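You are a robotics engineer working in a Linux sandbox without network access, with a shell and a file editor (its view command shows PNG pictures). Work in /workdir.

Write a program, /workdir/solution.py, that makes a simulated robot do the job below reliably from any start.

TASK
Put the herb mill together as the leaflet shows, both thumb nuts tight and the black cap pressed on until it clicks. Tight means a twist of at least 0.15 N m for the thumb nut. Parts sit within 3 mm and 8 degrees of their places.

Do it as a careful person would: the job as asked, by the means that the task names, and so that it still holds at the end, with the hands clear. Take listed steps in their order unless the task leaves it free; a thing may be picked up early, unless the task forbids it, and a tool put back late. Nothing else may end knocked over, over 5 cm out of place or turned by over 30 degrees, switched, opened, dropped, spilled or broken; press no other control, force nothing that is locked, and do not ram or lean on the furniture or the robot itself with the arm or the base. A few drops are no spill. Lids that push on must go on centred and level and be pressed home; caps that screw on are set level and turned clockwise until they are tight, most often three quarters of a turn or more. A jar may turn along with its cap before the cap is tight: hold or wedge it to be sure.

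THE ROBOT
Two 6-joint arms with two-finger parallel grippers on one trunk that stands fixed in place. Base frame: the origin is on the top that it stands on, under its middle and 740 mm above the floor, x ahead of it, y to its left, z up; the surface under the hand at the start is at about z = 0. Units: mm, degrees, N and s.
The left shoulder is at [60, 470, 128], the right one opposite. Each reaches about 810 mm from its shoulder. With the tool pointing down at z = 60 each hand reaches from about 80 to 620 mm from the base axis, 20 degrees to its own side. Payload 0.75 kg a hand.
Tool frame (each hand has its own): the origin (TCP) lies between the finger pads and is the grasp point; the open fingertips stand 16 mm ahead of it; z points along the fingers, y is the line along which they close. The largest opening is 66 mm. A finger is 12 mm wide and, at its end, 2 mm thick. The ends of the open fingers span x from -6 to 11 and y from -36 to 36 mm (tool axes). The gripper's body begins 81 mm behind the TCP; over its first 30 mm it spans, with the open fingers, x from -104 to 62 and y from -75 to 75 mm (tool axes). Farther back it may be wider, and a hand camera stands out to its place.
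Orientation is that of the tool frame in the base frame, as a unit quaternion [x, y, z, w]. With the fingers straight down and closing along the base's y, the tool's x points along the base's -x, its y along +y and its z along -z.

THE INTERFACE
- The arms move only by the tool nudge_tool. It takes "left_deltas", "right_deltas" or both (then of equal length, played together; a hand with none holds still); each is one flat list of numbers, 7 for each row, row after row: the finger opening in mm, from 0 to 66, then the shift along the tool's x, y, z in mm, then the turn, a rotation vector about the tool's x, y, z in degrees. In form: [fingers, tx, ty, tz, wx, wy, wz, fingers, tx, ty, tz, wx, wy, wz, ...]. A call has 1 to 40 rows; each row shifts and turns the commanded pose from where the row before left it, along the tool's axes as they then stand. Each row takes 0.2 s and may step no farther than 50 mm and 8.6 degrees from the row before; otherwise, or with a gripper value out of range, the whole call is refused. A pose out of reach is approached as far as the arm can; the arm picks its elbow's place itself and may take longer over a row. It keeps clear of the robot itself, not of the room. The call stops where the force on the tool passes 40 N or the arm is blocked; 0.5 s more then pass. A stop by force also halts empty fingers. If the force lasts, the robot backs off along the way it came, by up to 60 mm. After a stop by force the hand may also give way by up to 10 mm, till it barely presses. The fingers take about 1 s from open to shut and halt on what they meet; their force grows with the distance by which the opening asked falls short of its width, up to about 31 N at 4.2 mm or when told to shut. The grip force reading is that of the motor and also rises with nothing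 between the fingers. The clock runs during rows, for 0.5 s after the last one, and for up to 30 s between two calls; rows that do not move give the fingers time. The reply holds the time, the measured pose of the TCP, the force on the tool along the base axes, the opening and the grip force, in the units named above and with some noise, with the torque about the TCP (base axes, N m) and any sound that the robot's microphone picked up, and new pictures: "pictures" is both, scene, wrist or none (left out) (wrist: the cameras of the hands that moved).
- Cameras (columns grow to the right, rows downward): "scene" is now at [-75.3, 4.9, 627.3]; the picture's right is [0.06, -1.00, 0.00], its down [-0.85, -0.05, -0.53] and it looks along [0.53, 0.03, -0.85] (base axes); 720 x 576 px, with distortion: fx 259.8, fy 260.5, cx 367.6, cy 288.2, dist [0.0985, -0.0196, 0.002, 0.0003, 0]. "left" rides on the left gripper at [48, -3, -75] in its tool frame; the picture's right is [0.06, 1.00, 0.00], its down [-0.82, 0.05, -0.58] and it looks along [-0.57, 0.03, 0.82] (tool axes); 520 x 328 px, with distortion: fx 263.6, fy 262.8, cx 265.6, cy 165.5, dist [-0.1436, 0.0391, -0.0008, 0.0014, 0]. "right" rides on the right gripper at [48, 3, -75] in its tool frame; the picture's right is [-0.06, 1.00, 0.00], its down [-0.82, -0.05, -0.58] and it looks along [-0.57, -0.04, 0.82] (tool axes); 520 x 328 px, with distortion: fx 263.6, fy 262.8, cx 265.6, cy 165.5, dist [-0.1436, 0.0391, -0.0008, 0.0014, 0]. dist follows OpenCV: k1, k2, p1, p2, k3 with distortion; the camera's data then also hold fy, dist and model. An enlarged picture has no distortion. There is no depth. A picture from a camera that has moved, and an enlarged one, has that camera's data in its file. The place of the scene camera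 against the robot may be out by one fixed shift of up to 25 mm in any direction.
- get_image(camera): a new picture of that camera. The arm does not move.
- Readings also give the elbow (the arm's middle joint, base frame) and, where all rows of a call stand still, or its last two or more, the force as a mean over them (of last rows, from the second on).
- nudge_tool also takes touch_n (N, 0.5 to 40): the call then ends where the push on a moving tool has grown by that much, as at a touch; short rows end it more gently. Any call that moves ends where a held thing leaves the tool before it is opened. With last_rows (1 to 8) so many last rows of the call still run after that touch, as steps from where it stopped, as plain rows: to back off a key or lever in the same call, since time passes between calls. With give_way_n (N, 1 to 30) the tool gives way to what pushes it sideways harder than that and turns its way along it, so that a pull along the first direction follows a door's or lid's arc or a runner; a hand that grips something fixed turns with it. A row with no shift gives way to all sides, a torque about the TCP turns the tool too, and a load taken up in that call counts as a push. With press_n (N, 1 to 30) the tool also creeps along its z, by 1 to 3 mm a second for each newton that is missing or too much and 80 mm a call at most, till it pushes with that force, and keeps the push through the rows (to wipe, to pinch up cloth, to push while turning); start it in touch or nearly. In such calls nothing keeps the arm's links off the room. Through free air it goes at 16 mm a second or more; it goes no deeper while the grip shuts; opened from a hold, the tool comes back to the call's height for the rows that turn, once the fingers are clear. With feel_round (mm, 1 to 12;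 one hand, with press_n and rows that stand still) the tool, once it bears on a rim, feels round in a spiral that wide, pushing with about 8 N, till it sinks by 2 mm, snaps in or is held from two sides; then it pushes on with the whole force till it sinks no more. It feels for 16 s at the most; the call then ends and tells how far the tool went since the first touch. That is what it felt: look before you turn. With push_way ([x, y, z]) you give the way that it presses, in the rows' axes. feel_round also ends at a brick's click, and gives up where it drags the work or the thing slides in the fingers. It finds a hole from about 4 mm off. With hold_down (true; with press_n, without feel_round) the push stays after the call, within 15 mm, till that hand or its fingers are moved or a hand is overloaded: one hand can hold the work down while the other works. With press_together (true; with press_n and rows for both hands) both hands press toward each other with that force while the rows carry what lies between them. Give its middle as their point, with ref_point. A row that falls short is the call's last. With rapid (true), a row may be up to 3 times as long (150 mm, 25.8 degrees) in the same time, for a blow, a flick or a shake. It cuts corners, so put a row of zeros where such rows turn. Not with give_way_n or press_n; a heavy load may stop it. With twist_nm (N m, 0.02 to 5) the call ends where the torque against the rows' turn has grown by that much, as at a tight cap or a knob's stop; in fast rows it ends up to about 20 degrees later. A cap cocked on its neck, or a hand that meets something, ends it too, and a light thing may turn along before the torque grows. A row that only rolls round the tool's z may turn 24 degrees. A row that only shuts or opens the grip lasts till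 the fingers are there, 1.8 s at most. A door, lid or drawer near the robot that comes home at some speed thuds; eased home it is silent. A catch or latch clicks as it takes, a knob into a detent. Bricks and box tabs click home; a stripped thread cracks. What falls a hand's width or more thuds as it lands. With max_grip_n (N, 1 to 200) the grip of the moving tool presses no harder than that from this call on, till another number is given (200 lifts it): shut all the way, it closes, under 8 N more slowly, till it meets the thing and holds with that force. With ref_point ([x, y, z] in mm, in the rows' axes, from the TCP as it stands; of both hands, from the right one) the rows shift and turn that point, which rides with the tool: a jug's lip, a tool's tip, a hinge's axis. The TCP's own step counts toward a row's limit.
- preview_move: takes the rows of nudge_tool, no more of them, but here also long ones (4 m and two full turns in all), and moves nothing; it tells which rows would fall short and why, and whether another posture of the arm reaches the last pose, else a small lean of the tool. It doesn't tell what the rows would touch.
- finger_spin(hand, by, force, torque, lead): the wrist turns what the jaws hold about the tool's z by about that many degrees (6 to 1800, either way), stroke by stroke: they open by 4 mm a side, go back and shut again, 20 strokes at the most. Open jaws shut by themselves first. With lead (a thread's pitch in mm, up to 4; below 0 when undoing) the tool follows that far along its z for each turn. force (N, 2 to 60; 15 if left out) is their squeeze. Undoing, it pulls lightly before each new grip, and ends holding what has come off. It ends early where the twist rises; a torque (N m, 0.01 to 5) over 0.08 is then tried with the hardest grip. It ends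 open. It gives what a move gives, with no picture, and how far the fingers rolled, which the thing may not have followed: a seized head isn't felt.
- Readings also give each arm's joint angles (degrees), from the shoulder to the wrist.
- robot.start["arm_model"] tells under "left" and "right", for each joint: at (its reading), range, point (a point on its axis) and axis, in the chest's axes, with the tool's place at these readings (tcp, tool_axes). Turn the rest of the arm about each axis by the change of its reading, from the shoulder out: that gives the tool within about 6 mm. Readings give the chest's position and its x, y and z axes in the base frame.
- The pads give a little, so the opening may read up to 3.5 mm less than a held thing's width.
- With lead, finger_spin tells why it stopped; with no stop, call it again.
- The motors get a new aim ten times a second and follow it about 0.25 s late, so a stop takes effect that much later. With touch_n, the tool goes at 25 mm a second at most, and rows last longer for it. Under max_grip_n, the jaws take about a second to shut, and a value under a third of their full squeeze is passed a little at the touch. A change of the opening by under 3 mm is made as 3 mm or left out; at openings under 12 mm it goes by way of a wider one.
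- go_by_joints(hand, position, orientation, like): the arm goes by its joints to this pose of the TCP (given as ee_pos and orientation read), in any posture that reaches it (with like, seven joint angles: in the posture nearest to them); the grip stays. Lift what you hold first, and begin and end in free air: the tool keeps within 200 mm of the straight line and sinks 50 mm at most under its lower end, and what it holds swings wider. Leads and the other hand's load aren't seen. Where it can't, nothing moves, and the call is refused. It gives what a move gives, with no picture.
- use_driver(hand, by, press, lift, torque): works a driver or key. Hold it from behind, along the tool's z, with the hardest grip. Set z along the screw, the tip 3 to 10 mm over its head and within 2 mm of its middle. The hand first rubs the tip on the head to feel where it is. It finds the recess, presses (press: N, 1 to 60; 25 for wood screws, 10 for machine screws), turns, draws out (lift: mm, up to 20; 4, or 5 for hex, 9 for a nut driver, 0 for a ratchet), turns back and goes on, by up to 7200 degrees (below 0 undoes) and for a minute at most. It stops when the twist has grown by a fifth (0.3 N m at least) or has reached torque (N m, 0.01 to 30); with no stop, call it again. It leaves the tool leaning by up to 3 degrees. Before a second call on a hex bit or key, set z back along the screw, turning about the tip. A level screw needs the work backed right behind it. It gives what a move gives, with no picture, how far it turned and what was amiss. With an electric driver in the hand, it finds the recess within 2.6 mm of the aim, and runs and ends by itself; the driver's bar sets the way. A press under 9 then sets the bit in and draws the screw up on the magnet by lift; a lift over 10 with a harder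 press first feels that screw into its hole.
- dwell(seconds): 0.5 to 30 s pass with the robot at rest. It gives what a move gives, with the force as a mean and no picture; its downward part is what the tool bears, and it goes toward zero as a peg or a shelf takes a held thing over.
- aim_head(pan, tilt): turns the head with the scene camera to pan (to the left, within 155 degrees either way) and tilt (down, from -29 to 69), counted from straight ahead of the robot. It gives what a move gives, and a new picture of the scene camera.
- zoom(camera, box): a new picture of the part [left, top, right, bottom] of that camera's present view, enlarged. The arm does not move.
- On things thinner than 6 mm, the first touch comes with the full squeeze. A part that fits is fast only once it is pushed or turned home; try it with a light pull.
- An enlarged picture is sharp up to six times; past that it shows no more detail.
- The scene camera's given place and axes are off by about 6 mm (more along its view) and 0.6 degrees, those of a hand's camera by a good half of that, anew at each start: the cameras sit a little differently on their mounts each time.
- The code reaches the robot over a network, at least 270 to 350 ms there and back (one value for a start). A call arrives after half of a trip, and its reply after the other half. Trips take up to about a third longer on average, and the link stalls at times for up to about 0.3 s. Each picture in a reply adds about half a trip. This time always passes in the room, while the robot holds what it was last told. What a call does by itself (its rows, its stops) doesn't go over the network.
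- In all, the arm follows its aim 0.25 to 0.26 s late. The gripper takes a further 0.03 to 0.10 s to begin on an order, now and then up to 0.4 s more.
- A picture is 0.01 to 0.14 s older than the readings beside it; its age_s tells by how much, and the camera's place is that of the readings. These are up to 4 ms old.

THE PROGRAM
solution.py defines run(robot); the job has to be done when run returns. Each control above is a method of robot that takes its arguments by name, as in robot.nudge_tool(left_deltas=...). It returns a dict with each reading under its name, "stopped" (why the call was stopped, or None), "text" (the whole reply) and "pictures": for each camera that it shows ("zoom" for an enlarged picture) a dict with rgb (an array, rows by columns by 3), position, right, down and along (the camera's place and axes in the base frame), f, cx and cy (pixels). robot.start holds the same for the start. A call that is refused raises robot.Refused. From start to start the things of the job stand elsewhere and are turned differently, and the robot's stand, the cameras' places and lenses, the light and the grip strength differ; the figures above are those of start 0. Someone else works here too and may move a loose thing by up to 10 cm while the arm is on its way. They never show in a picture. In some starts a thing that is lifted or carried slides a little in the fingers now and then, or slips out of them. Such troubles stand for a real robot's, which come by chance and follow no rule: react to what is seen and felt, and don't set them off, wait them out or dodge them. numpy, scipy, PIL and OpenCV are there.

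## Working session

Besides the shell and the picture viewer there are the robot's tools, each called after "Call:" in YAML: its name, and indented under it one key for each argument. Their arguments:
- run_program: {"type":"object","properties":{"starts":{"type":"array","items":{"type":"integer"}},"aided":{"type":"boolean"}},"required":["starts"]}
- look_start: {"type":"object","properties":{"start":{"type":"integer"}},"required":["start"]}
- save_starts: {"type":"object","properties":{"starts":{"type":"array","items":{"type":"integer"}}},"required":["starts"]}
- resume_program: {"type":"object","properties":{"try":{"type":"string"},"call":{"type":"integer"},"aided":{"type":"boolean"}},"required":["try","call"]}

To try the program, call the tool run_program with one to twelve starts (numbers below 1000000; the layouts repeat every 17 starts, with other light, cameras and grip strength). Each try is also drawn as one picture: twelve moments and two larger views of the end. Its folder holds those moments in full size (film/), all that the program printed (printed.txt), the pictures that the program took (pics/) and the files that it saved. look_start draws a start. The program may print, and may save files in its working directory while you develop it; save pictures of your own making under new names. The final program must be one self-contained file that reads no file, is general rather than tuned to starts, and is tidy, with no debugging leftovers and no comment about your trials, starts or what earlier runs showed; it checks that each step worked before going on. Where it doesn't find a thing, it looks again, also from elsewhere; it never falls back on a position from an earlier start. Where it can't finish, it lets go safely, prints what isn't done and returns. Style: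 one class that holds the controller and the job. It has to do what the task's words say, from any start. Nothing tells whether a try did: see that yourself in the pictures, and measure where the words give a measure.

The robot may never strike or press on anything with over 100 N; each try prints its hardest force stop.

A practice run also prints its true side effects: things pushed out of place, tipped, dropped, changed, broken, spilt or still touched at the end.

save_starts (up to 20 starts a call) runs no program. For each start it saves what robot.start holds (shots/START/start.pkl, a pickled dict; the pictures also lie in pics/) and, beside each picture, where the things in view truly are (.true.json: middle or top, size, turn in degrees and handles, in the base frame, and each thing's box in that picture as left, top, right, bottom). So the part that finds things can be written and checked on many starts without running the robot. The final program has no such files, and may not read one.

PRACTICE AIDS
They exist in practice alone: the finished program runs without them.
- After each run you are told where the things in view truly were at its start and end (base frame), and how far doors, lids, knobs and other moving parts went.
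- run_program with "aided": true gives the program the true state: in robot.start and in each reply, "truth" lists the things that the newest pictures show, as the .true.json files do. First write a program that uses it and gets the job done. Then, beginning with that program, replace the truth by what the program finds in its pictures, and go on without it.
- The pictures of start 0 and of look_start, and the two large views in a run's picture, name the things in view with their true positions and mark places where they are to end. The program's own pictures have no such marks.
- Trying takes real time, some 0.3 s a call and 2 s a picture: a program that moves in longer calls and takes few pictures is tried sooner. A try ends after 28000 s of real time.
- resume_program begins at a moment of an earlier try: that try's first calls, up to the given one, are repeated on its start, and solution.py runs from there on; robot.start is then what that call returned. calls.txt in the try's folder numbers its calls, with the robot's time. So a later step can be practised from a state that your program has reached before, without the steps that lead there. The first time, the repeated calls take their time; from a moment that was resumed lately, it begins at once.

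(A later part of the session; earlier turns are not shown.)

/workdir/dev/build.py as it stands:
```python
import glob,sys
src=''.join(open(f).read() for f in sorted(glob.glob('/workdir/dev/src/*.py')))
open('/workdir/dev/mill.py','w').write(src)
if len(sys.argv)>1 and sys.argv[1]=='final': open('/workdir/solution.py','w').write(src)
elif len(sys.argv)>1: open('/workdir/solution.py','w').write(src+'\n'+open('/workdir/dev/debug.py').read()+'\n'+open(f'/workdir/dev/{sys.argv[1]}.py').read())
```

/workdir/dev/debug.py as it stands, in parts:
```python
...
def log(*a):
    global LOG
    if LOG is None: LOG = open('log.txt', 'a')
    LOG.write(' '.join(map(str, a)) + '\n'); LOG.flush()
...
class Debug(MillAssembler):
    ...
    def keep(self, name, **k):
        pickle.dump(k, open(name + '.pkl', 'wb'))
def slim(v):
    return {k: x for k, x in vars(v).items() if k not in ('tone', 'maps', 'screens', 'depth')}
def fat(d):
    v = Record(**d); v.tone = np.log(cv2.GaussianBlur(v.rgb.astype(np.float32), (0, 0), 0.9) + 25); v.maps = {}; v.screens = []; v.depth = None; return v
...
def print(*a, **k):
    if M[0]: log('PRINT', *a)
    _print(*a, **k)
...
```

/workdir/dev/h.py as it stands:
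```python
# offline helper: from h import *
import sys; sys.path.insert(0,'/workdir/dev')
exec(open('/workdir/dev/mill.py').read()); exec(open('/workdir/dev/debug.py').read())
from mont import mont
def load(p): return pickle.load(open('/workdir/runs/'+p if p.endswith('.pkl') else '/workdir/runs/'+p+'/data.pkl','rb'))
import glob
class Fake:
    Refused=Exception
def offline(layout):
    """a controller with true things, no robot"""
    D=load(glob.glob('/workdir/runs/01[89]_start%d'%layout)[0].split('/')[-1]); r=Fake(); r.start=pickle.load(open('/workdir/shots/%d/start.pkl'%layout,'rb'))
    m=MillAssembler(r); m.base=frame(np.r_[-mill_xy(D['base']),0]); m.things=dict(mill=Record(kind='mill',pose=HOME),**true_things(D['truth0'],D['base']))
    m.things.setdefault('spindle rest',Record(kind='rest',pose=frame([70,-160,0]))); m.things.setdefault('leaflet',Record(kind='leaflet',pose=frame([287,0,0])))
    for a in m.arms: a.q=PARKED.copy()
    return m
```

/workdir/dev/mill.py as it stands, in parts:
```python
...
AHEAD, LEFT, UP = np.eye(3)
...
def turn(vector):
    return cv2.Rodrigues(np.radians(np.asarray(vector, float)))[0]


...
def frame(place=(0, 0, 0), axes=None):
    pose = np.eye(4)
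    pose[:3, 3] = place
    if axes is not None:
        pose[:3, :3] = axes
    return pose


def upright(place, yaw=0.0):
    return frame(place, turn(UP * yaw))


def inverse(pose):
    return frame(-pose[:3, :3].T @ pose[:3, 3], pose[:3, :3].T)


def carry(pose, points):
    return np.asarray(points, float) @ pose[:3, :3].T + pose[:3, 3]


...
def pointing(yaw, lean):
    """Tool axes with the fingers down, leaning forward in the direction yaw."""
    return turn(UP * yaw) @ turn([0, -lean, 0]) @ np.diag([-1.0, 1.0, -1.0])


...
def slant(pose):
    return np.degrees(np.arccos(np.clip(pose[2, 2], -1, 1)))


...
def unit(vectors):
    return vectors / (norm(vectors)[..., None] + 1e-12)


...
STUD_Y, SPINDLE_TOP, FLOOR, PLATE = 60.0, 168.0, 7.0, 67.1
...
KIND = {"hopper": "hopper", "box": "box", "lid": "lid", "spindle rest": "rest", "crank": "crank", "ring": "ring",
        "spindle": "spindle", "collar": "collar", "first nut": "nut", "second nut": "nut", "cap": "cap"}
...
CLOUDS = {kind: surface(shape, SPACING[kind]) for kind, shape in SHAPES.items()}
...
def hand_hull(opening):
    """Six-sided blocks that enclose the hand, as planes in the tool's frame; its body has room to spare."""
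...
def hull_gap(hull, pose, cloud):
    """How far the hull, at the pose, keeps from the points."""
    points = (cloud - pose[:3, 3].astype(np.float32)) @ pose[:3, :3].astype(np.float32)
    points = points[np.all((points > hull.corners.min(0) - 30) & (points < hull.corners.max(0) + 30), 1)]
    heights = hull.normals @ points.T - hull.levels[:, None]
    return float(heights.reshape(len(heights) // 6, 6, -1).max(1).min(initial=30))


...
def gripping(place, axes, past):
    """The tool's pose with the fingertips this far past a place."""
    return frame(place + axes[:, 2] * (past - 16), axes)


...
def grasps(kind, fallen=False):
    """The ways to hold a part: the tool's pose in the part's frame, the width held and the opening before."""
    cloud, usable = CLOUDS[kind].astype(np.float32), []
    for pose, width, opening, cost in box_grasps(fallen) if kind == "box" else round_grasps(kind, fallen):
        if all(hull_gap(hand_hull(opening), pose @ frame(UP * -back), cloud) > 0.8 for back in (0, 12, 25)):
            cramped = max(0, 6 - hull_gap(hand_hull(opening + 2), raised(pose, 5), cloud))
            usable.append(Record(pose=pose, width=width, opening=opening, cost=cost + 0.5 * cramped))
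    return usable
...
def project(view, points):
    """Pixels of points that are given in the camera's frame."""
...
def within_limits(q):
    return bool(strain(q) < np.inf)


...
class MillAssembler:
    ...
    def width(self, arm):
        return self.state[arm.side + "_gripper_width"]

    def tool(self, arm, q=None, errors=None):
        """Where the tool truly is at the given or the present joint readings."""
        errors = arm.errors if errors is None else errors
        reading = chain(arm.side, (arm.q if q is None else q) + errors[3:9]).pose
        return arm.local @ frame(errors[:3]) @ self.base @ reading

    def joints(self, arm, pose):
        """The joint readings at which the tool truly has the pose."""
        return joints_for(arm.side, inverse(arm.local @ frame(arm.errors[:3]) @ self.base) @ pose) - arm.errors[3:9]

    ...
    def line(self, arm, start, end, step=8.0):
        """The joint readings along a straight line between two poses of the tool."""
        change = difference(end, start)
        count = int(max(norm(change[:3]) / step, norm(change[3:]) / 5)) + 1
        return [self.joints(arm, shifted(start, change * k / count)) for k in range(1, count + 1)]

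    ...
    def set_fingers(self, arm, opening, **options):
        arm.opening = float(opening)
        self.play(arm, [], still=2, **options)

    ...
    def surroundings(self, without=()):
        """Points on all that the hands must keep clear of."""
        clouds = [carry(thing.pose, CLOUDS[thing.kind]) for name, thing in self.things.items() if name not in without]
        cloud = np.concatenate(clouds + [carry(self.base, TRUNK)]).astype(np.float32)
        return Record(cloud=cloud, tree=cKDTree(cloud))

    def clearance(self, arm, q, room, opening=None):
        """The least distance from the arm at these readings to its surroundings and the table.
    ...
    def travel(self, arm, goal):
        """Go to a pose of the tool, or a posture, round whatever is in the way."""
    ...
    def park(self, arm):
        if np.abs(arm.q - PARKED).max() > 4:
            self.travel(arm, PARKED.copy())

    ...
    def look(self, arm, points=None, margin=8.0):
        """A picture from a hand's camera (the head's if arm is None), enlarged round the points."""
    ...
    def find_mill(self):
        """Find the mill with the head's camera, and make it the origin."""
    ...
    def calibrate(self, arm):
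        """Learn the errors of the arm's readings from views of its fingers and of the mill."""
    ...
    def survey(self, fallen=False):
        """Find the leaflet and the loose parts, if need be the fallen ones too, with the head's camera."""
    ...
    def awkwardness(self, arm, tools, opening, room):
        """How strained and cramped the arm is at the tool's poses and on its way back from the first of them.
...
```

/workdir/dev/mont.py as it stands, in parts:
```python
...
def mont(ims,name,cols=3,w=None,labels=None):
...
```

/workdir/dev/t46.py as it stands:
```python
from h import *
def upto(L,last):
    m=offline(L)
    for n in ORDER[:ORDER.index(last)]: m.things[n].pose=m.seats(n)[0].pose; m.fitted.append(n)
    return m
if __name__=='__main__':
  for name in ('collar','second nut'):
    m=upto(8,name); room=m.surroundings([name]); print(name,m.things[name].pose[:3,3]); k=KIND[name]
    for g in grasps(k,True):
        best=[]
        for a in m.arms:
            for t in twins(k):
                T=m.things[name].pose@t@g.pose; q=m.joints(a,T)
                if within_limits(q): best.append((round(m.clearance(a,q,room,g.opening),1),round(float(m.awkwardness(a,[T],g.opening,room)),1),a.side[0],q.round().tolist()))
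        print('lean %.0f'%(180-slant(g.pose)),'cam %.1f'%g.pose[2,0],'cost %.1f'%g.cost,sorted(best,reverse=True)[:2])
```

```bash
cd /workdir/dev; python3 - <<'E'
import glob,pickle,sys
sys.path.insert(0,'.')
from h import *
E=[]
for f in glob.glob('/workdir/runs/05[15]_*/st/ready.pkl'):
    d=pickle.load(open(f,'rb')); E+=[a.errors[:9] for a in d['arms']]
E=np.array(E); print(E.mean(0),E.std(0),E[:,3].min(),E[:,3].max())
E
cat > t49.py <<'E'
from t46 import *
m=upto(8,'box'); room=m.surroundings(['box']); a=m.arms[0]
def pose(d,p,y): return frame([d-49.5,0,FLOOR],turn(UP*y)@turn([0,p,0]))@frame([-52.5,0,0])
for off in (0,-1.5):
  a.errors[3]=off
  for yaw in (0,-4):
    print('offset',off,'yaw',yaw)
    for y in (0,14,22):
      for lean in (35,42,49,56,63):
        for flip in (0,180):
          for sg in (1,-1):
            g=gripping([-31.4,y,34.5],pointing(90+flip,sg*lean),4)
            if g[1,2]>0: continue
            s=''
            for d in (-12,0,5,10,20,30,40,50):
                ok=[p for p in range(0,31,1) if within_limits(m.joints(a,pose(d,p,yaw)@g))]
                ok=[p for p in ok[:12] if m.clearance(a,m.joints(a,pose(d,p,yaw)@g),room,20)>0.5]
                s+=' %6s'%('%d-%d'%(ok[0],ok[-1]) if ok else '.')
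            if s.count('.')<6: print(' y',y,'lean',lean,'cam up' if g[2,0]>0 else 'cam dn',s,' q',m.joints(a,pose(10,12,yaw)@g).round())
E
python3 t49.py
```

```text
[ 0.84  2.87 -0.81 -0.16  0.04  0.05  0.58 -0.21 -0.97] [8.56 7.51 0.7  0.67 0.17 0.27 2.03 1.34 2.05] -1.8028422752570699 1.5711178511843875
offset 0 yaw 0
 y 0 lean 49 cam up   27-30  24-26  23-23      .      .      .      .      .  q [ 77.  -2. 143. 117.  20.  62.]
 y 14 lean 35 cam up   19-21  16-16  14-15  13-14  10-11      .      .      .  q [ 76.  -3. 136.  52.  23. 126.]
 y 14 lean 35 cam dn   19-21  16-16  14-15  13-14  10-11      .      .      .  q [ 76.  -3. 136.  52.  23. -54.]
 y 14 lean 42 cam up   19-30  15-26  14-25  13-23  10-20   8-19   6-17      .  q [ 76.  -4. 141.  81.  18.  96.]
 y 14 lean 42 cam dn   19-30  15-26  14-25  13-23  10-20   8-19   6-17      .  q [ 76.  -4. 141.  81.  18. -84.]
 y 14 lean 49 cam up   27-30  24-28  23-26  22-24  20-20  18-29  26-27      .  q [ 76.  -4. 146. 117.  21.  61.]
 y 14 lean 49 cam dn   27-30  24-28  23-26  22-24  20-20  18-29  27-27      .  q [  76.   -4.  146.  117.   21. -119.]
 y 22 lean 35 cam up   18-29  15-26  14-25  12-19  10-21   7-18   5-16    3-3  q [ 76.  -5. 138.  52.  23. 125.]
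 y 22 lean 35 cam dn   18-28  15-21  14-20  12-19  10-20   7-18   5-16      .  q [ 76.  -5. 138.  52.  23. -55.]
 y 22 lean 42 cam up   18-29  15-26  13-24  12-23   9-20   7-18   6-17      .  q [ 76.  -6. 143.  82.  19.  96.]
 y 22 lean 42 cam dn   18-29  15-26  13-24  12-23   9-20   7-18   6-17      .  q [ 76.  -6. 143.  82.  19. -84.]
 y 22 lean 49 cam up   27-30  24-30  23-30  21-30  20-30  18-29  26-27      .  q [ 75.  -5. 148. 117.  21.  61.]
 y 22 lean 49 cam dn   27-30  24-30  23-30  21-30  20-30  18-29  27-27      .  q [  75.   -5.  148.  117.   21. -119.]
offset 0 yaw -4
 y 14 lean 35 cam up   16-19  13-15  12-14  10-12   8-10    5-6    2-3      .  q [ 74.  -3. 136.  53.  26. 119.]
 y 14 lean 35 cam dn   16-19  13-15  12-14  10-12   8-10    5-6    2-3      .  q [ 74.  -3. 136.  53.  26. -61.]
 y 14 lean 42 cam up   15-26  12-23  11-22   9-19   6-17   4-15    3-9      .  q [ 73.  -4. 141.  79.  23.  94.]
 y 14 lean 42 cam dn   15-26  12-20  11-18   9-17   6-16   4-15    3-5      .  q [ 73.  -4. 141.  79.  23. -86.]
 y 14 lean 49 cam up   21-30  18-24  17-22  17-20  15-17  13-24      .      .  q [ 73.  -4. 146. 107.  25.  65.]
 y 14 lean 49 cam dn   21-30  18-24  17-22  17-20  15-17  13-24      .      .  q [  73.   -4.  146.  107.   25. -115.]
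 y 22 lean 35 cam up   15-23  12-19  11-18  10-17   7-17   4-15   1-12      .  q [ 74.  -5. 138.  54.  26. 118.]
 y 22 lean 35 cam dn   15-22  12-19  11-18  10-17   7-17   4-15   1-12      .  q [ 74.  -5. 138.  54.  26. -62.]
 y 22 lean 42 cam up   15-26  11-22  10-21   8-19   6-17   4-15    3-8      .  q [ 73.  -5. 143.  79.  23.  93.]
 y 22 lean 42 cam dn   15-26  11-22  10-21   8-19   6-17   4-15    3-6      .  q [ 73.  -5. 143.  79.  23. -87.]
 y 22 lean 49 cam up   20-30  18-28  17-28  16-27  15-26  13-24      .      .  q [ 72.  -5. 147. 107.  25.  65.]
 y 22 lean 49 cam dn   20-30  18-28  17-28  16-27  15-26  13-24      .      .  q [  72.   -5.  147.  107.   25. -115.]
 y 22 lean 56 cam up       .      .      .      .  30-30  28-30  30-30      .  q [ 71.  -3. 152. 128.  33.  44.]
 y 22 lean 56 cam dn       .      .      .      .  30-30  28-30  30-30      .  q [  71.   -3.  152.  128.   33. -136.]
offset -1.5 yaw 0
 y 0 lean 49 cam up   27-30  24-26  23-23      .      .      .      .      .  q [ 78.  -2. 143. 117.  20.  62.]
 y 14 lean 42 cam up   20-30  17-27  16-25  14-23  12-20   9-20   6-17      .  q [ 78.  -4. 141.  81.  18.  96.]
 y 14 lean 42 cam dn   20-30  17-27  16-25  14-23  12-20   9-20   6-17      .  q [ 78.  -4. 141.  81.  18. -84.]
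 y 14 lean 49 cam up   27-30  24-28  23-26  22-24  20-20  18-29  26-27      .  q [ 77.  -4. 146. 117.  21.  61.]
 y 14 lean 49 cam dn   27-30  24-28  23-26  22-24  20-20  18-29  27-27      .  q [  77.   -4.  146.  117.   21. -119.]
 y 22 lean 35 cam up   20-30  17-26  16-25  14-19  12-23   9-20   6-17      .  q [ 77.  -5. 138.  52.  23. 125.]
 y 22 lean 35 cam dn   20-28  17-21  16-20  14-19  12-20   9-20   6-17      .  q [ 77.  -5. 138.  52.  23. -55.]
 y 22 lean 42 cam up   20-30  17-28  15-26  14-25  11-22   8-19   6-17      .  q [ 77.  -6. 143.  82.  19.  96.]
 y 22 lean 42 cam dn   20-30  17-28  15-26  14-25  11-22   8-19   6-17      .  q [ 77.  -6. 143.  82.  19. -84.]
 y 22 lean 49 cam up   27-30  24-30  23-30  21-30  20-30  18-29  26-27      .  q [ 77.  -5. 148. 117.  21.  61.]
 y 22 lean 49 cam dn   27-30  24-30  23-30  21-30  20-30  18-29  27-27      .  q [  77.   -5.  148.  117.   21. -119.]
offset -1.5 yaw -4
 y 14 lean 35 cam up   18-19  15-15  13-14  12-12   9-10      .      .      .  q [ 76.  -3. 136.  53.  26. 119.]
 y 14 lean 35 cam dn   18-19  15-15  13-14  12-12   9-10      .      .      .  q [ 76.  -3. 136.  53.  26. -61.]
 y 14 lean 42 cam up   17-28  14-24  13-22  11-19   8-17   5-16    3-9      .  q [ 75.  -4. 141.  79.  23.  94.]
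 y 14 lean 42 cam dn   17-26  14-20  13-18  11-17   8-16   5-16    3-5      .  q [ 75.  -4. 141.  79.  23. -86.]
 y 14 lean 49 cam up   21-30  18-24  17-22  17-20  15-17  13-24      .      .  q [ 74.  -4. 146. 107.  25.  65.]
 y 14 lean 49 cam dn   21-30  18-24  17-22  17-20  15-17  13-24      .      .  q [  74.   -4.  146.  107.   25. -115.]
 y 22 lean 35 cam up   17-23  14-19  13-18  11-17   9-17   6-17   3-14      .  q [ 75.  -5. 138.  54.  26. 118.]
 y 22 lean 35 cam dn   17-22  14-19  13-18  11-17   9-17   6-17   3-14      .  q [ 75.  -5. 138.  54.  26. -62.]
 y 22 lean 42 cam up   17-28  13-24  12-23  10-21   7-18   4-15    3-8      .  q [ 74.  -5. 143.  79.  23.  93.]
 y 22 lean 42 cam dn   17-28  13-24  12-23  10-21   7-18   4-15    3-6      .  q [ 74.  -5. 143.  79.  23. -87.]
 y 22 lean 49 cam up   20-30  18-28  17-28  16-27  15-26  13-24      .      .  q [ 73.  -5. 147. 107.  25.  65.]
 y 22 lean 49 cam dn   20-30  18-28  17-28  16-27  15-26  13-24      .      .  q [  73.   -5.  147.  107.   25. -115.]
 y 22 lean 56 cam up       .      .      .      .  30-30  28-30  30-30      .  q [ 73.  -3. 152. 128.  33.  44.]
 y 22 lean 56 cam dn       .      .      .      .  30-30  28-30  30-30      .  q [  73.   -3.  152.  128.   33. -136.]
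```

```bash
cd /workdir/dev; python3 - <<'E'
from PIL import Image
im=Image.open('/workdir/runs/055_start56/film.png'); print(im.size)
import glob; print(sorted(glob.glob('/workdir/runs/055_start56/film/*')))
E
ls /workdir/runs | tr '\n' ' ' | cut -c1-1500
```

```text
(1280, 1000)
['/workdir/runs/055_start56/film/00_0s.png', '/workdir/runs/055_start56/film/01_50s.png', '/workdir/runs/055_start56/film/02_96s.png', '/workdir/runs/055_start56/film/03_150s.png', '/workdir/runs/055_start56/film/04_222s.png', '/workdir/runs/055_start56/film/05_311s.png', '/workdir/runs/055_start56/film/06_503s.png', '/workdir/runs/055_start56/film/07_698s.png', '/workdir/runs/055_start56/film/08_870s.png', '/workdir/runs/055_start56/film/09_1023s.png', '/workdir/runs/055_start56/film/10_1271s.png', '/workdir/runs/055_start56/film/11_1392s.png']
001_start0 003_start0 004_start0 004_start2 005_start0 006_start0 007_start0 008_start0 008_start1 008_start3 009_start0 010_start0 010_start13 010_start8 011_start0 011_start8 012_start0 013_start0 014_start0 015_start0 016_start0 017_start8 018_start0 018_start1 018_start2 018_start3 018_start4 018_start5 018_start6 018_start7 018_start8 019_start10 019_start11 019_start12 019_start13 019_start14 019_start15 019_start16 019_start9 020_start0 020_start12 021_start0 021_start3 022_start0 022_start3 023_start3 024_start12 024_start2 024_start3 024_start6 025_start3 026_start3 027_start3 028_start3 029_start3 030_start3 031_start3 032_start3 033_start3 034_start3 035_start3 036_start3 037_start3 038_start3 039_start3 040_start3 041_start0 041_start1 041_start10 041_start2 041_start4 041_start5 041_start6 041_start9 042_start0 042_start1 042_start10 042_start2 042_start4 042_start5 042_start6 042_start9 043_start0 043_start1 043_start11 043_start12 043_start13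 043_start14 043_start16 043_start5 044_start0 044_start16 045_start0 045_start1 045_start11 045_start13 045_start14 045_start16 045_start5 045_start6 046_start17 046_start18 046_start19 046_start20 046_start21 046_start22 046_start23 046_start26 046_start27 046_start28 046_start29 046_start30 047_start24 048_start25 049_start19 050_start19 051_start31 051_start32 051_start33 051_start34 051_start35 051_start36 051_start37 051_start38 051_start39 051_start40 051_start45 051_start47 052_start0 052_start1 052_start10 052_star
```

View /workdir/runs/055_start59/film.png

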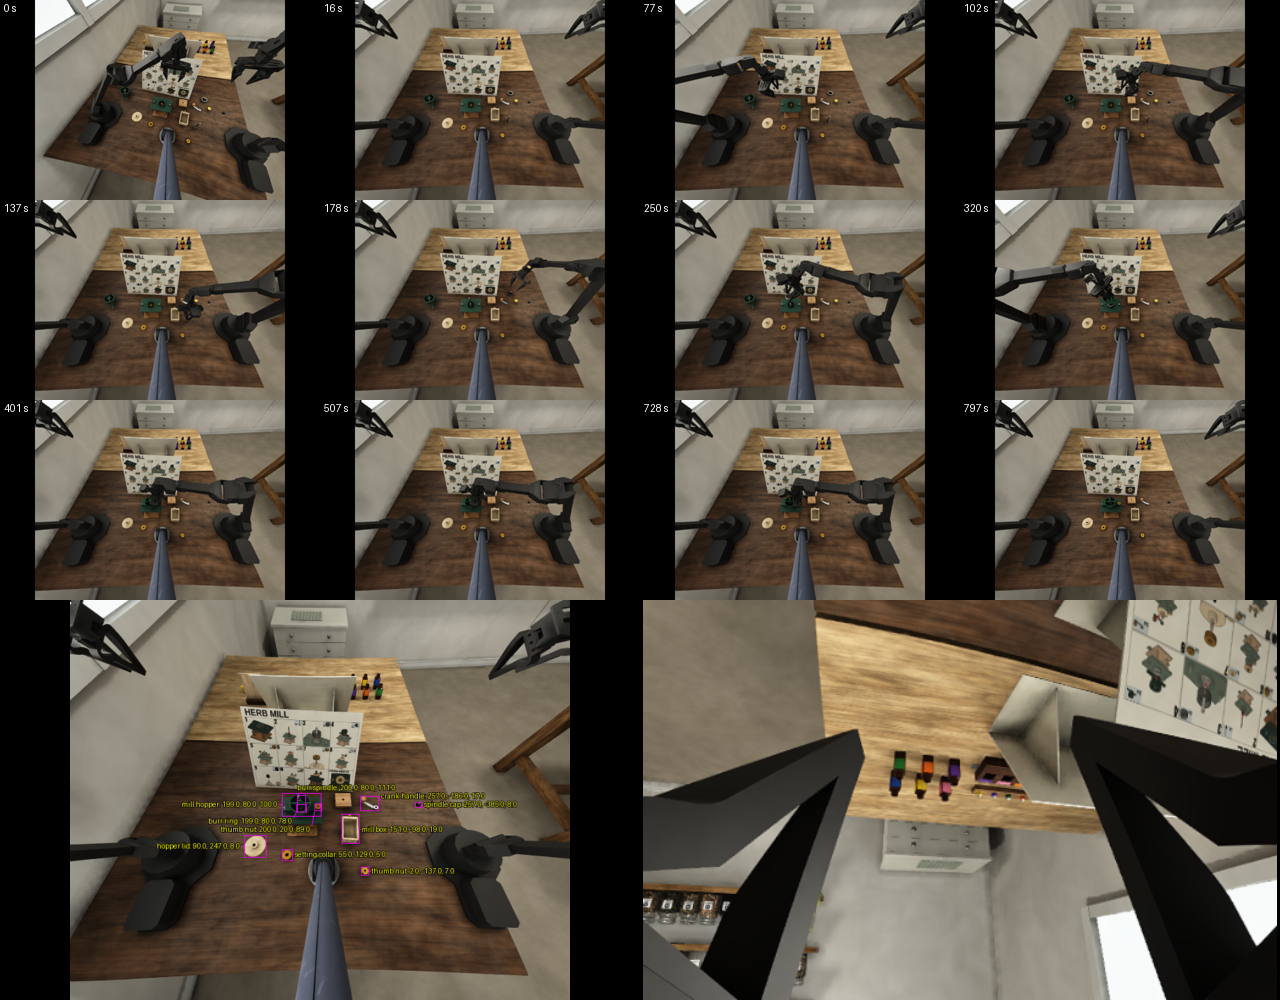

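```bash
cd /workdir/dev; cat > t49.py <<'E'
from t46 import *
m=upto(8,'box'); room=m.surroundings(['box']); a=m.arms[0]; cloud=CLOUDS['box'].astype(np.float32)
def pose(d,p,y): return frame([d-49.5,0,FLOOR],turn(UP*y)@turn([0,p,0]))@frame([-52.5,0,0])
def blocks(op,T,cl):
    h=hand_hull(op); P=(cl-T[:3,3])@T[:3,:3]; H=(h.normals@P.T-h.levels[:,None]).reshape(len(h.levels)//6,6,-1).max(1); k,i=np.unravel_index(H.argmin(),H.shape); return H.min(),k,cl[i].round(),P[i].round()
a.errors[3]=-0.7
for yaw in (-3,-6):
    print('yaw',yaw)
    for y in (0,4,8,12):
      for lean in (28,35,42):
        for past in (4,2):
          for flip in (0,):
           for sg in (1,-1):
            g=gripping([-31.4,y,34.5],pointing(90+flip,sg*lean),past)
            if g[1,2]>0: continue
            own=min(hull_gap(hand_hull(20), g @ frame(UP * -back), cloud) for back in (0,12,25))
            if own<0.8: continue
            s=''
            for d in (-9,0,6,12):
                ok=[p for p in range(0,31,1) if within_limits(m.joints(a,pose(d,p,yaw)@g))]
                if ok: b=blocks(20,pose(d,ok[0],yaw)@g,room.cloud); s+='  p%d gap %.0f b%d'%(ok[0],b[0],b[1])
                else: s+='  .'
            print(' y',y,'lean',lean,'past',past,'own %.1f'%own,s,b[2],b[3])
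E
python3 t49.py; ls /workdir/runs/00[3-9]*/pics | head -80 | tr '\n' ' '
```

```text
yaw -3
 y 0 lean 28 past 4 own 1.3   p19 gap -5 b6  p16 gap -6 b6  p15 gap -6 b6  p14 gap -7 b6 [-20.  28. 127.] [ 15. -70. -77.]
 y 0 lean 28 past 2 own 3.2   p18 gap -3 b6  p16 gap -4 b6  p15 gap -5 b6  p13 gap -5 b6 [-20.  28. 127.] [ 15. -72. -75.]
 y 0 lean 35 past 4 own 1.6   p18 gap -3 b6  p16 gap -4 b6  p14 gap -4 b6  p12 gap -5 b6 [-22.  30. 126.] [ 23. -73. -75.]
 y 0 lean 35 past 2 own 2.5   p18 gap -2 b6  p15 gap -2 b6  p14 gap -3 b6  p12 gap -3 b6 [-20.  28. 127.] [ 26. -75. -73.]
 y 0 lean 42 past 4 own 1.1   p18 gap -1 b6  p15 gap -2 b6  p13 gap -1 b6  p12 gap -3 b6 [-19.  31. 126.] [ 33. -75. -73.]
 y 0 lean 42 past 2 own 2.5   p17 gap 1 b6  p15 gap 0 b6  p13 gap -0 b6  p11 gap -0 b6 [-19.  31. 126.] [ 33. -78. -71.]
 y 4 lean 28 past 4 own 3.1   p18 gap -4 b6  p16 gap -4 b6  p15 gap -5 b6  p13 gap -5 b6 [-20.  28. 127.] [ 19. -72. -75.]
 y 4 lean 28 past 2 own 5.1   p18 gap -3 b6  p16 gap -4 b6  p15 gap -4 b6  p13 gap -4 b6 [-19.  31. 126.] [ 15. -73. -74.]
 y 4 lean 35 past 4 own 2.8   p18 gap -2 b6  p15 gap -2 b6  p14 gap -3 b6  p12 gap -3 b6 [-20.  28. 127.] [ 29. -75. -73.]
 y 4 lean 35 past 2 own 4.1   p17 gap 0 b6  p15 gap -1 b6  p14 gap -2 b6  p12 gap -2 b6 [-19.  31. 126.] [ 25. -75. -72.]
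 y 4 lean 42 past 4 own 1.5   p17 gap 2 b6  p15 gap 0 b6  p13 gap 0 b6  p11 gap -0 b6 [-19.  31. 126.] [ 36. -78. -70.]
 y 4 lean 42 past 2 own 2.2   p17 gap 3 b6  p14 gap 3 b6  p13 gap 1 b6  p11 gap 2 b6 [-19.  31. 126.] [ 36. -78. -68.]
 y 8 lean 28 past 4 own 3.0   p18 gap -3 b6  p16 gap -4 b6  p14 gap -4 b6  p13 gap -4 b6 [-19.  31. 126.] [ 18. -73. -74.]
 y 8 lean 28 past 2 own 3.7   p18 gap -1 b6  p16 gap -2 b6  p14 gap -2 b6  p13 gap -3 b6 [-18.  29. 127.] [ 21. -75. -73.]
 y 8 lean 35 past 4 own 1.7   p17 gap 0 b6  p15 gap -1 b6  p13 gap -1 b6  p12 gap -1 b6 [-19.  31. 126.] [ 29. -75. -71.]
 y 8 lean 35 past 2 own 2.1   p17 gap 1 b6  p15 gap 0 b6  p13 gap 0 b6  p12 gap -0 b6 [-17.  33. 126.] [ 28. -78. -71.]
 y 12 lean 28 past 4 own 1.0   p18 gap -1 b6  p16 gap -2 b6  p14 gap -2 b6  p13 gap -3 b6 [-18.  29. 127.] [ 25. -75. -73.]
 y 12 lean 28 past 2 own 1.7   p18 gap -1 b6  p15 gap -0 b6  p14 gap -1 b6  p12 gap -1 b6 [-18.  29. 127.] [ 25. -77. -71.]
yaw -6
 y 0 lean 28 past 4 own 1.3   p17 gap -4 b6  p15 gap -5 b6  p14 gap -7 b6  p12 gap -6 b6 [-22.  30. 126.] [ 12. -72. -77.]
 y 0 lean 28 past 2 own 3.2   p17 gap -4 b6  p15 gap -5 b6  p13 gap -5 b6  p12 gap -5 b6 [-20.  28. 127.] [ 14. -73. -76.]
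 y 0 lean 35 past 4 own 1.6   p16 gap -2 b6  p14 gap -3 b6  p12 gap -3 b6  p11 gap -4 b6 [-22.  30. 126.] [ 23. -74. -75.]
 y 0 lean 35 past 2 own 2.5   p16 gap -1 b6  p14 gap -2 b6  p12 gap -3 b6  p10 gap -2 b6 [-22.  30. 126.] [ 23. -76. -73.]
 y 0 lean 42 past 4 own 1.1   p15 gap 1 b6  p13 gap -1 b6  p11 gap -1 b6  p9 gap -0 b6 [-22.  30. 126.] [ 33. -78. -72.]
 y 0 lean 42 past 2 own 2.5   p15 gap 2 b6  p13 gap 1 b6  p11 gap 1 b6  p9 gap 0 b6 [-22.  30. 126.] [ 33. -78. -70.]
 y 4 lean 28 past 4 own 3.1   p17 gap -4 b6  p15 gap -5 b6  p13 gap -5 b6  p12 gap -5 b6 [-22.  30. 126.] [ 15. -72. -75.]
 y 4 lean 28 past 2 own 5.1   p17 gap -2 b6  p15 gap -3 b6  p13 gap -3 b6  p12 gap -4 b6 [-19.  31. 126.] [ 14. -74. -74.]
 y 4 lean 35 past 4 own 2.8   p16 gap -1 b6  p13 gap -1 b6  p12 gap -2 b6  p10 gap -2 b6 [-22.  30. 126.] [ 26. -76. -73.]
 y 4 lean 35 past 2 own 4.1   p16 gap -0 b6  p13 gap -0 b6  p12 gap -1 b6  p10 gap -1 b6 [-22.  30. 126.] [ 26. -76. -71.]
 y 4 lean 42 past 4 own 1.5   p15 gap 2 b6  p12 gap 2 b6  p11 gap 1 b6  p9 gap 1 b6 [-22.  30. 126.] [ 36. -78. -69.]
 y 4 lean 42 past 2 own 2.2   p15 gap 4 b6  p12 gap 3 b6  p10 gap 3 b6  p9 gap 2 b6 [-19.  31. 126.] [ 35. -80. -69.]
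 y 8 lean 28 past 4 own 3.0   p17 gap -2 b6  p14 gap -3 b6  p13 gap -3 b6  p11 gap -3 b6 [-22.  30. 126.] [ 19. -74. -73.]
 y 8 lean 28 past 2 own 3.7   p16 gap -0 b6  p14 gap -1 b6  p13 gap -2 b6  p11 gap -2 b6 [-19.  31. 126.] [ 18. -76. -73.]
 y 8 lean 35 past 4 own 1.7   p15 gap 1 b6  p13 gap 0 b6  p11 gap -0 b6  p10 gap -1 b6 [-20.  28. 127.] [ 32. -77. -71.]
 y 8 lean 35 past 2 own 2.1   p15 gap 2 b6  p13 gap 1 b6  p11 gap 1 b6  p10 gap 0 b6 [-19.  31. 126.] [ 28. -78. -70.]
 y 12 lean 28 past 4 own 1.0   p16 gap -0 b6  p14 gap -1 b6  p12 gap -1 b6  p11 gap -2 b6 [-19.  31. 126.] [ 21. -76. -73.]
 y 12 lean 28 past 2 own 1.7   p16 gap 0 b6  p14 gap -1 b6  p12 gap -1 b6  p11 gap -1 b6 [-18.  29. 127.] [ 24. -77. -71.]
/workdir/runs/003_start0/pics: 000_left.json 000_left.png 000_right.json 000_right.png 000_scene.json 000_scene.png 004_scene.json 004_scene.png 005_zoom.json 005_zoom.png 007_left.json 007_left.png 008_zoom.json 008_zoom.png 011_left.json 011_left.png 012_zoom.json 012_zoom.png 014_left.json 014_left.png 015_zoom.json 015_zoom.png 018_left.json 018_left.png 019_zoom.json 019_zoom.png 022_left.json 022_left.png 023_zoom.json 023_zoom.png 025_left.json 025_left.png 026_zoom.json 026_zoom.png 029_left.json 029_left.png 030_zoom.json 030_zoom.png 032_left.json 032_left.png 033_zoom.json 033_zoom.png  /workdir/runs/004_start0/pics: 000_left.json 000_left.png 000_right.json 000_right.png 000_scene.json 000_scene.png 004_scene.json 004_scene.png 005_zoom.json 005_zoom.png 007_zoom.json 007_zoom.png 010_zoom.json 010_zoom.png 012_zoom.json 012_zoom.png 015_zoom.json 015_zoom.png 017_zoom.json 017_zoom.png 020_zoom.json 020_zoom.png 022_zoom.json 022_zoom.png 025_zoom.json 025_zoom.png 027_zoom.json 027_zoom.png 030_zoom.json 030_zoom.png 032_zoom.json 032_zoom.png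 035_zoom.json 035_zoom.png 037_zoom.json 
```

```bash
cd /workdir/dev; cat > t50.py <<'E'
from t46 import *
def blocks(op,T,cl):
    h=hand_hull(op); P=(cl-T[:3,3])@T[:3,:3]; H=(h.normals@P.T-h.levels[:,None]).reshape(len(h.levels)//6,6,-1).max(1); k,i=np.unravel_index(H.argmin(),H.shape); return round(H.min(),1),int(k),cl[i].round(),P[i].round()
for name,stage in (('collar','collar'),('collar','hopper'),('collar','spindle'),('second nut','second nut')):
  for off in (0,-1.5):
    m=upto(8,stage); room=m.surroundings([name]); k=KIND[name]; print(name,stage,off)
    for a in m.arms: a.errors[3]=off
    for g in grasps(k):
        best=[]
        for a in m.arms:
            for yaw in range(0,360,5):
                T=m.things[name].pose@upright([0,0,0],yaw)@g.pose; q=m.joints(a,T)
                if within_limits(q): best.append((blocks(round(g.opening),T,room.cloud),round(float(m.awkwardness(a,[T],g.opening,room)),1),a.side[0],q.round().tolist()))
        if best and g.pose[2,0]>0: print('  lean %.0f'%(180-slant(g.pose)),'cam %.1f'%g.pose[2,0],max(best,key=lambda b:b[0][0]))
E
python3 t50.py
```

```text
collar collar 0
  lean 32 cam 0.5 ((np.float64(-7.9), 6, array([-54.,  36.,  67.], dtype=float32), array([-33., -50., -79.])), inf, 'l', [72.0, 10.0, 129.0, 46.0, 47.0, 63.0])
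  lean 40 cam 0.6 ((np.float64(-7.9), 6, array([-50.,  76.,  67.], dtype=float32), array([-15., -69., -78.])), inf, 'l', [74.0, 3.0, 146.0, 87.0, 28.0, 55.0])
  lean 48 cam 0.7 ((np.float64(-12.8), 6, array([-50.,  76.,  67.], dtype=float32), array([ -6., -62., -83.])), inf, 'l', [68.0, 7.0, 147.0, 96.0, 39.0, 36.0])
  lean 56 cam 0.8 ((np.float64(-18.5), 6, array([-46.,  76.,  67.], dtype=float32), array([  3., -58., -88.])), inf, 'l', [62.0, 13.0, 146.0, 97.0, 51.0, 25.0])
collar collar -1.5
  lean 32 cam 0.5 ((np.float64(-7.9), 6, array([-54.,  36.,  67.], dtype=float32), array([-33., -50., -79.])), inf, 'l', [73.0, 10.0, 129.0, 46.0, 47.0, 63.0])
  lean 40 cam 0.6 ((np.float64(-7.9), 6, array([-50.,  76.,  67.], dtype=float32), array([-15., -69., -78.])), inf, 'l', [75.0, 3.0, 146.0, 87.0, 28.0, 55.0])
  lean 48 cam 0.7 ((np.float64(-12.8), 6, array([-50.,  76.,  67.], dtype=float32), array([ -6., -62., -83.])), inf, 'l', [69.0, 7.0, 147.0, 96.0, 39.0, 36.0])
  lean 56 cam 0.8 ((np.float64(-18.5), 6, array([-46.,  76.,  67.], dtype=float32), array([  3., -58., -88.])), inf, 'l', [63.0, 13.0, 146.0, 97.0, 51.0, 25.0])
collar hopper 0
  lean 32 cam 0.5 ((np.float64(-7.9), 6, array([-54.,  36.,  67.], dtype=float32), array([-33., -50., -79.])), inf, 'l', [72.0, 10.0, 129.0, 46.0, 47.0, 63.0])
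  lean 40 cam 0.6 ((np.float64(-7.9), 6, array([-50.,  76.,  67.], dtype=float32), array([-15., -69., -78.])), inf, 'l', [74.0, 3.0, 146.0, 87.0, 28.0, 55.0])
  lean 48 cam 0.7 ((np.float64(-12.8), 6, array([-50.,  76.,  67.], dtype=float32), array([ -6., -62., -83.])), inf, 'l', [68.0, 7.0, 147.0, 96.0, 39.0, 36.0])
  lean 56 cam 0.8 ((np.float64(-18.5), 6, array([-46.,  76.,  67.], dtype=float32), array([  3., -58., -88.])), inf, 'l', [62.0, 13.0, 146.0, 97.0, 51.0, 25.0])
collar hopper -1.5
  lean 32 cam 0.5 ((np.float64(-7.9), 6, array([-54.,  36.,  67.], dtype=float32), array([-33., -50., -79.])), inf, 'l', [73.0, 10.0, 129.0, 46.0, 47.0, 63.0])
  lean 40 cam 0.6 ((np.float64(-7.9), 6, array([-50.,  76.,  67.], dtype=float32), array([-15., -69., -78.])), inf, 'l', [75.0, 3.0, 146.0, 87.0, 28.0, 55.0])
  lean 48 cam 0.7 ((np.float64(-12.8), 6, array([-50.,  76.,  67.], dtype=float32), array([ -6., -62., -83.])), inf, 'l', [69.0, 7.0, 147.0, 96.0, 39.0, 36.0])
  lean 56 cam 0.8 ((np.float64(-18.5), 6, array([-46.,  76.,  67.], dtype=float32), array([  3., -58., -88.])), inf, 'l', [63.0, 13.0, 146.0, 97.0, 51.0, 25.0])
collar spindle 0
  lean 32 cam 0.5 ((np.float64(-7.9), 6, array([-54.,  36.,  67.], dtype=float32), array([-33., -50., -79.])), inf, 'l', [72.0, 10.0, 129.0, 46.0, 47.0, 63.0])
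  lean 40 cam 0.6 ((np.float64(-7.9), 6, array([-50.,  76.,  67.], dtype=float32), array([-15., -69., -78.])), inf, 'l', [74.0, 3.0, 146.0, 87.0, 28.0, 55.0])
  lean 48 cam 0.7 ((np.float64(-12.8), 6, array([-50.,  76.,  67.], dtype=float32), array([ -6., -62., -83.])), inf, 'l', [68.0, 7.0, 147.0, 96.0, 39.0, 36.0])
  lean 56 cam 0.8 ((np.float64(-18.5), 6, array([-46.,  76.,  67.], dtype=float32), array([  3., -58., -88.])), inf, 'l', [62.0, 13.0, 146.0, 97.0, 51.0, 25.0])
collar spindle -1.5
  lean 32 cam 0.5 ((np.float64(-7.9), 6, array([-54.,  36.,  67.], dtype=float32), array([-33., -50., -79.])), inf, 'l', [73.0, 10.0, 129.0, 46.0, 47.0, 63.0])
  lean 40 cam 0.6 ((np.float64(-7.9), 6, array([-50.,  76.,  67.], dtype=float32), array([-15., -69., -78.])), inf, 'l', [75.0, 3.0, 146.0, 87.0, 28.0, 55.0])
  lean 48 cam 0.7 ((np.float64(-12.8), 6, array([-50.,  76.,  67.], dtype=float32), array([ -6., -62., -83.])), inf, 'l', [69.0, 7.0, 147.0, 96.0, 39.0, 36.0])
  lean 56 cam 0.8 ((np.float64(-18.5), 6, array([-46.,  76.,  67.], dtype=float32), array([  3., -58., -88.])), inf, 'l', [63.0, 13.0, 146.0, 97.0, 51.0, 25.0])
second nut second nut 0
  lean 40 cam 0.6 ((np.float64(6.2), 6, array([-103., -198.,   38.], dtype=float32), array([-47.,  45., -64.])), 3.5, 'r', [76.0, 12.0, 130.0, 55.0, 52.0, 51.0])
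  lean 48 cam 0.7 ((np.float64(6.8), 6, array([ -83., -205.,   38.], dtype=float32), array([-31.,  85., -64.])), inf, 'r', [75.0, 7.0, 145.0, 88.0, 42.0, 39.0])
  lean 56 cam 0.8 ((np.float64(5.1), 6, array([ -86., -205.,   38.], dtype=float32), array([-19.,  83., -65.])), inf, 'r', [71.0, 12.0, 147.0, 96.0, 51.0, 26.0])
second nut second nut -1.5
  lean 48 cam 0.7 ((np.float64(0.8), 6, array([ -83., -205.,   38.], dtype=float32), array([-36.,  78., -69.])), inf, 'r', [75.0, 9.0, 142.0, 82.0, 45.0, 40.0])
  lean 56 cam 0.8 ((np.float64(5.1), 6, array([ -86., -205.,   38.], dtype=float32), array([-19.,  83., -65.])), inf, 'r', [72.0, 12.0, 147.0, 96.0, 51.0, 26.0])
```

```bash
cd /workdir/dev; cat > x14.py <<'E'
def run(robot):
    m=Debug(robot); m.find_mill(); m.survey(); a=m.arms[0]; m.calibrate(a); m.park(a); k=0
    eye=(m.head_error@m.lenses['scene'].pose)[:3,3]
    for op in (20,66):
        m.set_fingers(a,op)
        for yaw,lean,roll in ((-90,80,0),(-90,80,90),(-90,80,180),(-90,80,-90),(-90,80,45),(-90,80,135)):
            at=carry(m.base,[130,90,360]); look=unit(at-eye)
            z=unit(-LEFT-look*(-LEFT@look)); x=-look; R=np.c_[x,np.cross(z,x),z]@turn(UP*roll)
            T=frame(at+z*90,R); q=m.joints(a,T)
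            if not within_limits(q): log('skip',roll,q); continue
            try: m.travel(a,T)
            except Trouble as t: log(t); continue
            T=m.tool(a); v=m.look(None,carry(T,hand_hull(op).corners[:-8]),5)
            m.keep('g%d'%k,view=slim(v),tool=T,op=m.width(a),roll=roll); k+=1
E
python3 build.py x14
```

```text
(no output)
```

Call:
run_program:
  starts: [0]

```text
start 0: the program ran to its end; ended at 85 s after 33 calls; force stops 0; side effects: none; picture: runs/056_start0/film.png
truly, at the start (base frame, mm): mill box middle [183.0, 183.0, 19.0], turned 138.0 degrees; burr spindle middle [199.0, 79.0, 58.0], turned 59.0 degrees; burr ring middle [225.0, -64.0, 10.0], turned 167.0 degrees; mill hopper middle [428.0, 297.0, 24.0], turned 131.0 degrees; hopper lid middle [269.0, 396.0, 8.0], turned 68.0 degrees; setting collar middle [192.0, -374.0, 5.0], turned 9.0 degrees; crank handle middle [208.0, -218.0, 17.0], turned 106.0 degrees; thumb nut middle [453.0, -339.0, 7.0], turned -11.0 degrees; thumb nut middle [442.0, -225.0, 7.0], turned -4.0 degrees; spindle cap middle [443.0, -42.0, 8.0], turned 48.0 degrees; spindle rest middle [420.0, -130.0, 11.0], turned -90.0 degrees; leaflet middle [627.0, 25.0, 133.0], turned -91.0 degrees
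truly, at the end (base frame, mm): mill box middle [183.0, 183.0, 19.0], turned 138.0 degrees; burr spindle middle [199.0, 79.0, 58.0], turned 59.0 degrees; burr ring middle [225.0, -64.0, 10.0], turned 167.0 degrees; mill hopper middle [428.0, 297.0, 24.0], turned 131.0 degrees; hopper lid middle [269.0, 396.0, 8.0], turned 68.0 degrees; setting collar middle [192.0, -374.0, 5.0], turned 9.0 degrees; crank handle middle [208.0, -218.0, 17.0], turned 106.0 degrees; thumb nut middle [453.0, -339.0, 7.0], turned -11.0 degrees; thumb nut middle [442.0, -225.0, 7.0], turned -4.0 degrees; spindle cap middle [443.0, -42.0, 8.0], turned 48.0 degrees
```

```bash
cd /workdir/dev; cat /workdir/runs/056_start0/log.txt | tail; cat > t51.py <<'E'
from h import *
ims=[];labs=[]
for f in sorted(glob.glob('/workdir/runs/056_start0/g*.pkl')):
    d=pickle.load(open(f,'rb')); v=fat(d['view']); im=v.rgb.copy(); im=np.clip((im/255.)**0.6*255,0,255).astype(np.uint8)
    C=hand_hull(round(d['op'])).corners.reshape(-1,8,3)
    for k,c in enumerate(C):
        P=project(v,carry(inverse(v.pose)@d['tool'],c)).round().astype(int)
        for i in range(4):
            for a,b in ((i,(i+1)%4),(4+i,4+(i+1)%4),(i,4+i)): cv2.line(im,tuple(map(int,P[a])),tuple(map(int,P[b])),(255,0,255) if k==6 else (0,255,255),1)
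    ims.append(im); labs.append('op %.0f roll %d'%(d['op'],d['roll']))
print(len(ims)); mont(ims,'/workdir/m.png',3,620,labs)
E
python3 t51.py
```

```text
skip 180 [ 81.63 -12.16 112.05  51.54   0.63 -86.62]
skip -90 [  81.63  -12.16  112.05   51.54    0.63 -176.62]
skip 45 [ 81.63 -12.16 112.05  51.54   0.63  48.38]
skip 135 [ 81.63 -12.16 112.05  51.54   0.63 -41.62]
skip 0 [ 81.63 -12.16 112.05  51.54   0.63  93.38]
skip 90 [ 81.63 -12.16 112.05  51.54   0.63   3.38]
skip 180 [ 81.63 -12.16 112.05  51.54   0.63 -86.62]
skip -90 [  81.63  -12.16  112.05   51.54    0.63 -176.62]
skip 45 [ 81.63 -12.16 112.05  51.54   0.63  48.38]
skip 135 [ 81.63 -12.16 112.05  51.54   0.63 -41.62]
0Traceback (most recent call last):
  File "/workdir/dev/t51.py", line 11, in <module>
    print(len(ims)); mont(ims,'/workdir/m.png',3,620,labs)
                     ~~~~^^^^^^^^^^^^^^^^^^^^^^^^^^^^^^^^^
  File "/workdir/dev/mont.py", line 13, in mont
    H=max(i.shape[0] for i in ims); W=max(i.shape[1] for i in ims)
ValueError: max() iterable argument is empty
```

View /workdir/m.png

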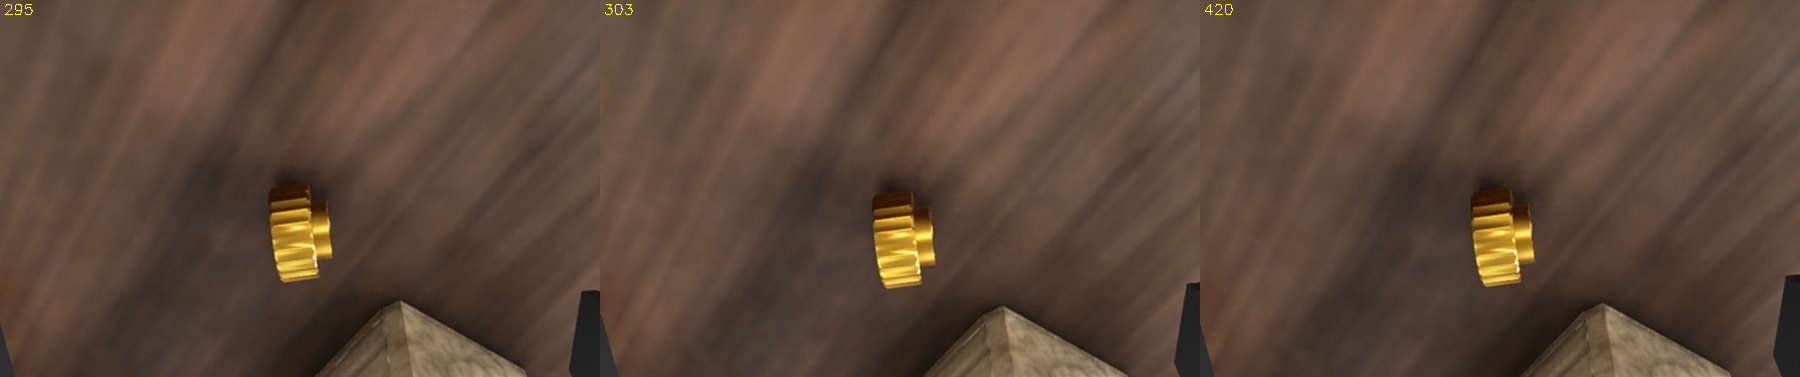

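```bash
cd /workdir/dev; cat > x14.py <<'E'
def run(robot):
    m=Debug(robot); m.find_mill(); m.survey(); a=m.arms[0]; m.calibrate(a); m.park(a); k=0
    for op in (20,66):
        m.set_fingers(a,op)
        for roll in (0,-45,-90,45,90,135):
            q=np.array([68.,-5,85,0,50,roll])
            try: m.travel(a,q)
            except Trouble as t: log(t); continue
            T=m.tool(a); v=m.look(None,carry(T,hand_hull(op).corners[:-8]),5)
            m.keep('g%02d'%k,view=slim(v),tool=T,op=m.width(a),roll=roll); k+=1
E
python3 build.py x14; sed -i 's/056_start0/057_start0/' t51.py
```

```text
(no output)
```

Call:
run_program:
  starts: [0]

```text
start 0: the program ran to its end; ended at 135 s after 57 calls; force stops 0; side effects: none; picture: runs/057_start0/film.png
truly, at the start (base frame, mm): mill box middle [183.0, 183.0, 19.0], turned 138.0 degrees; burr spindle middle [199.0, 79.0, 58.0], turned 59.0 degrees; burr ring middle [225.0, -64.0, 10.0], turned 167.0 degrees; mill hopper middle [428.0, 297.0, 24.0], turned 131.0 degrees; hopper lid middle [269.0, 396.0, 8.0], turned 68.0 degrees; setting collar middle [192.0, -374.0, 5.0], turned 9.0 degrees; crank handle middle [208.0, -218.0, 17.0], turned 106.0 degrees; thumb nut middle [453.0, -339.0, 7.0], turned -11.0 degrees; thumb nut middle [442.0, -225.0, 7.0], turned -4.0 degrees; spindle cap middle [443.0, -42.0, 8.0], turned 48.0 degrees; spindle rest middle [420.0, -130.0, 11.0], turned -90.0 degrees; leaflet middle [627.0, 25.0, 133.0], turned -91.0 degrees
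truly, at the end (base frame, mm): mill box middle [183.0, 183.0, 19.0], turned 138.0 degrees; burr spindle middle [199.0, 79.0, 58.0], turned 59.0 degrees; burr ring middle [225.0, -64.0, 10.0], turned 167.0 degrees; mill hopper middle [428.0, 297.0, 24.0], turned 131.0 degrees; hopper lid middle [269.0, 396.0, 8.0], turned 68.0 degrees; setting collar middle [192.0, -374.0, 5.0], turned 9.0 degrees; crank handle middle [208.0, -218.0, 17.0], turned 106.0 degrees; thumb nut middle [453.0, -339.0, 7.0], turned -11.0 degrees; thumb nut middle [442.0, -225.0, 7.0], turned -4.0 degrees; spindle cap middle [443.0, -42.0, 8.0], turned 48.0 degrees; spindle rest middle [420.0, -130.0, 11.0], turned -90.0 degrees
```

```bash
cd /workdir/dev; python3 t51.py
```

```text
12
```

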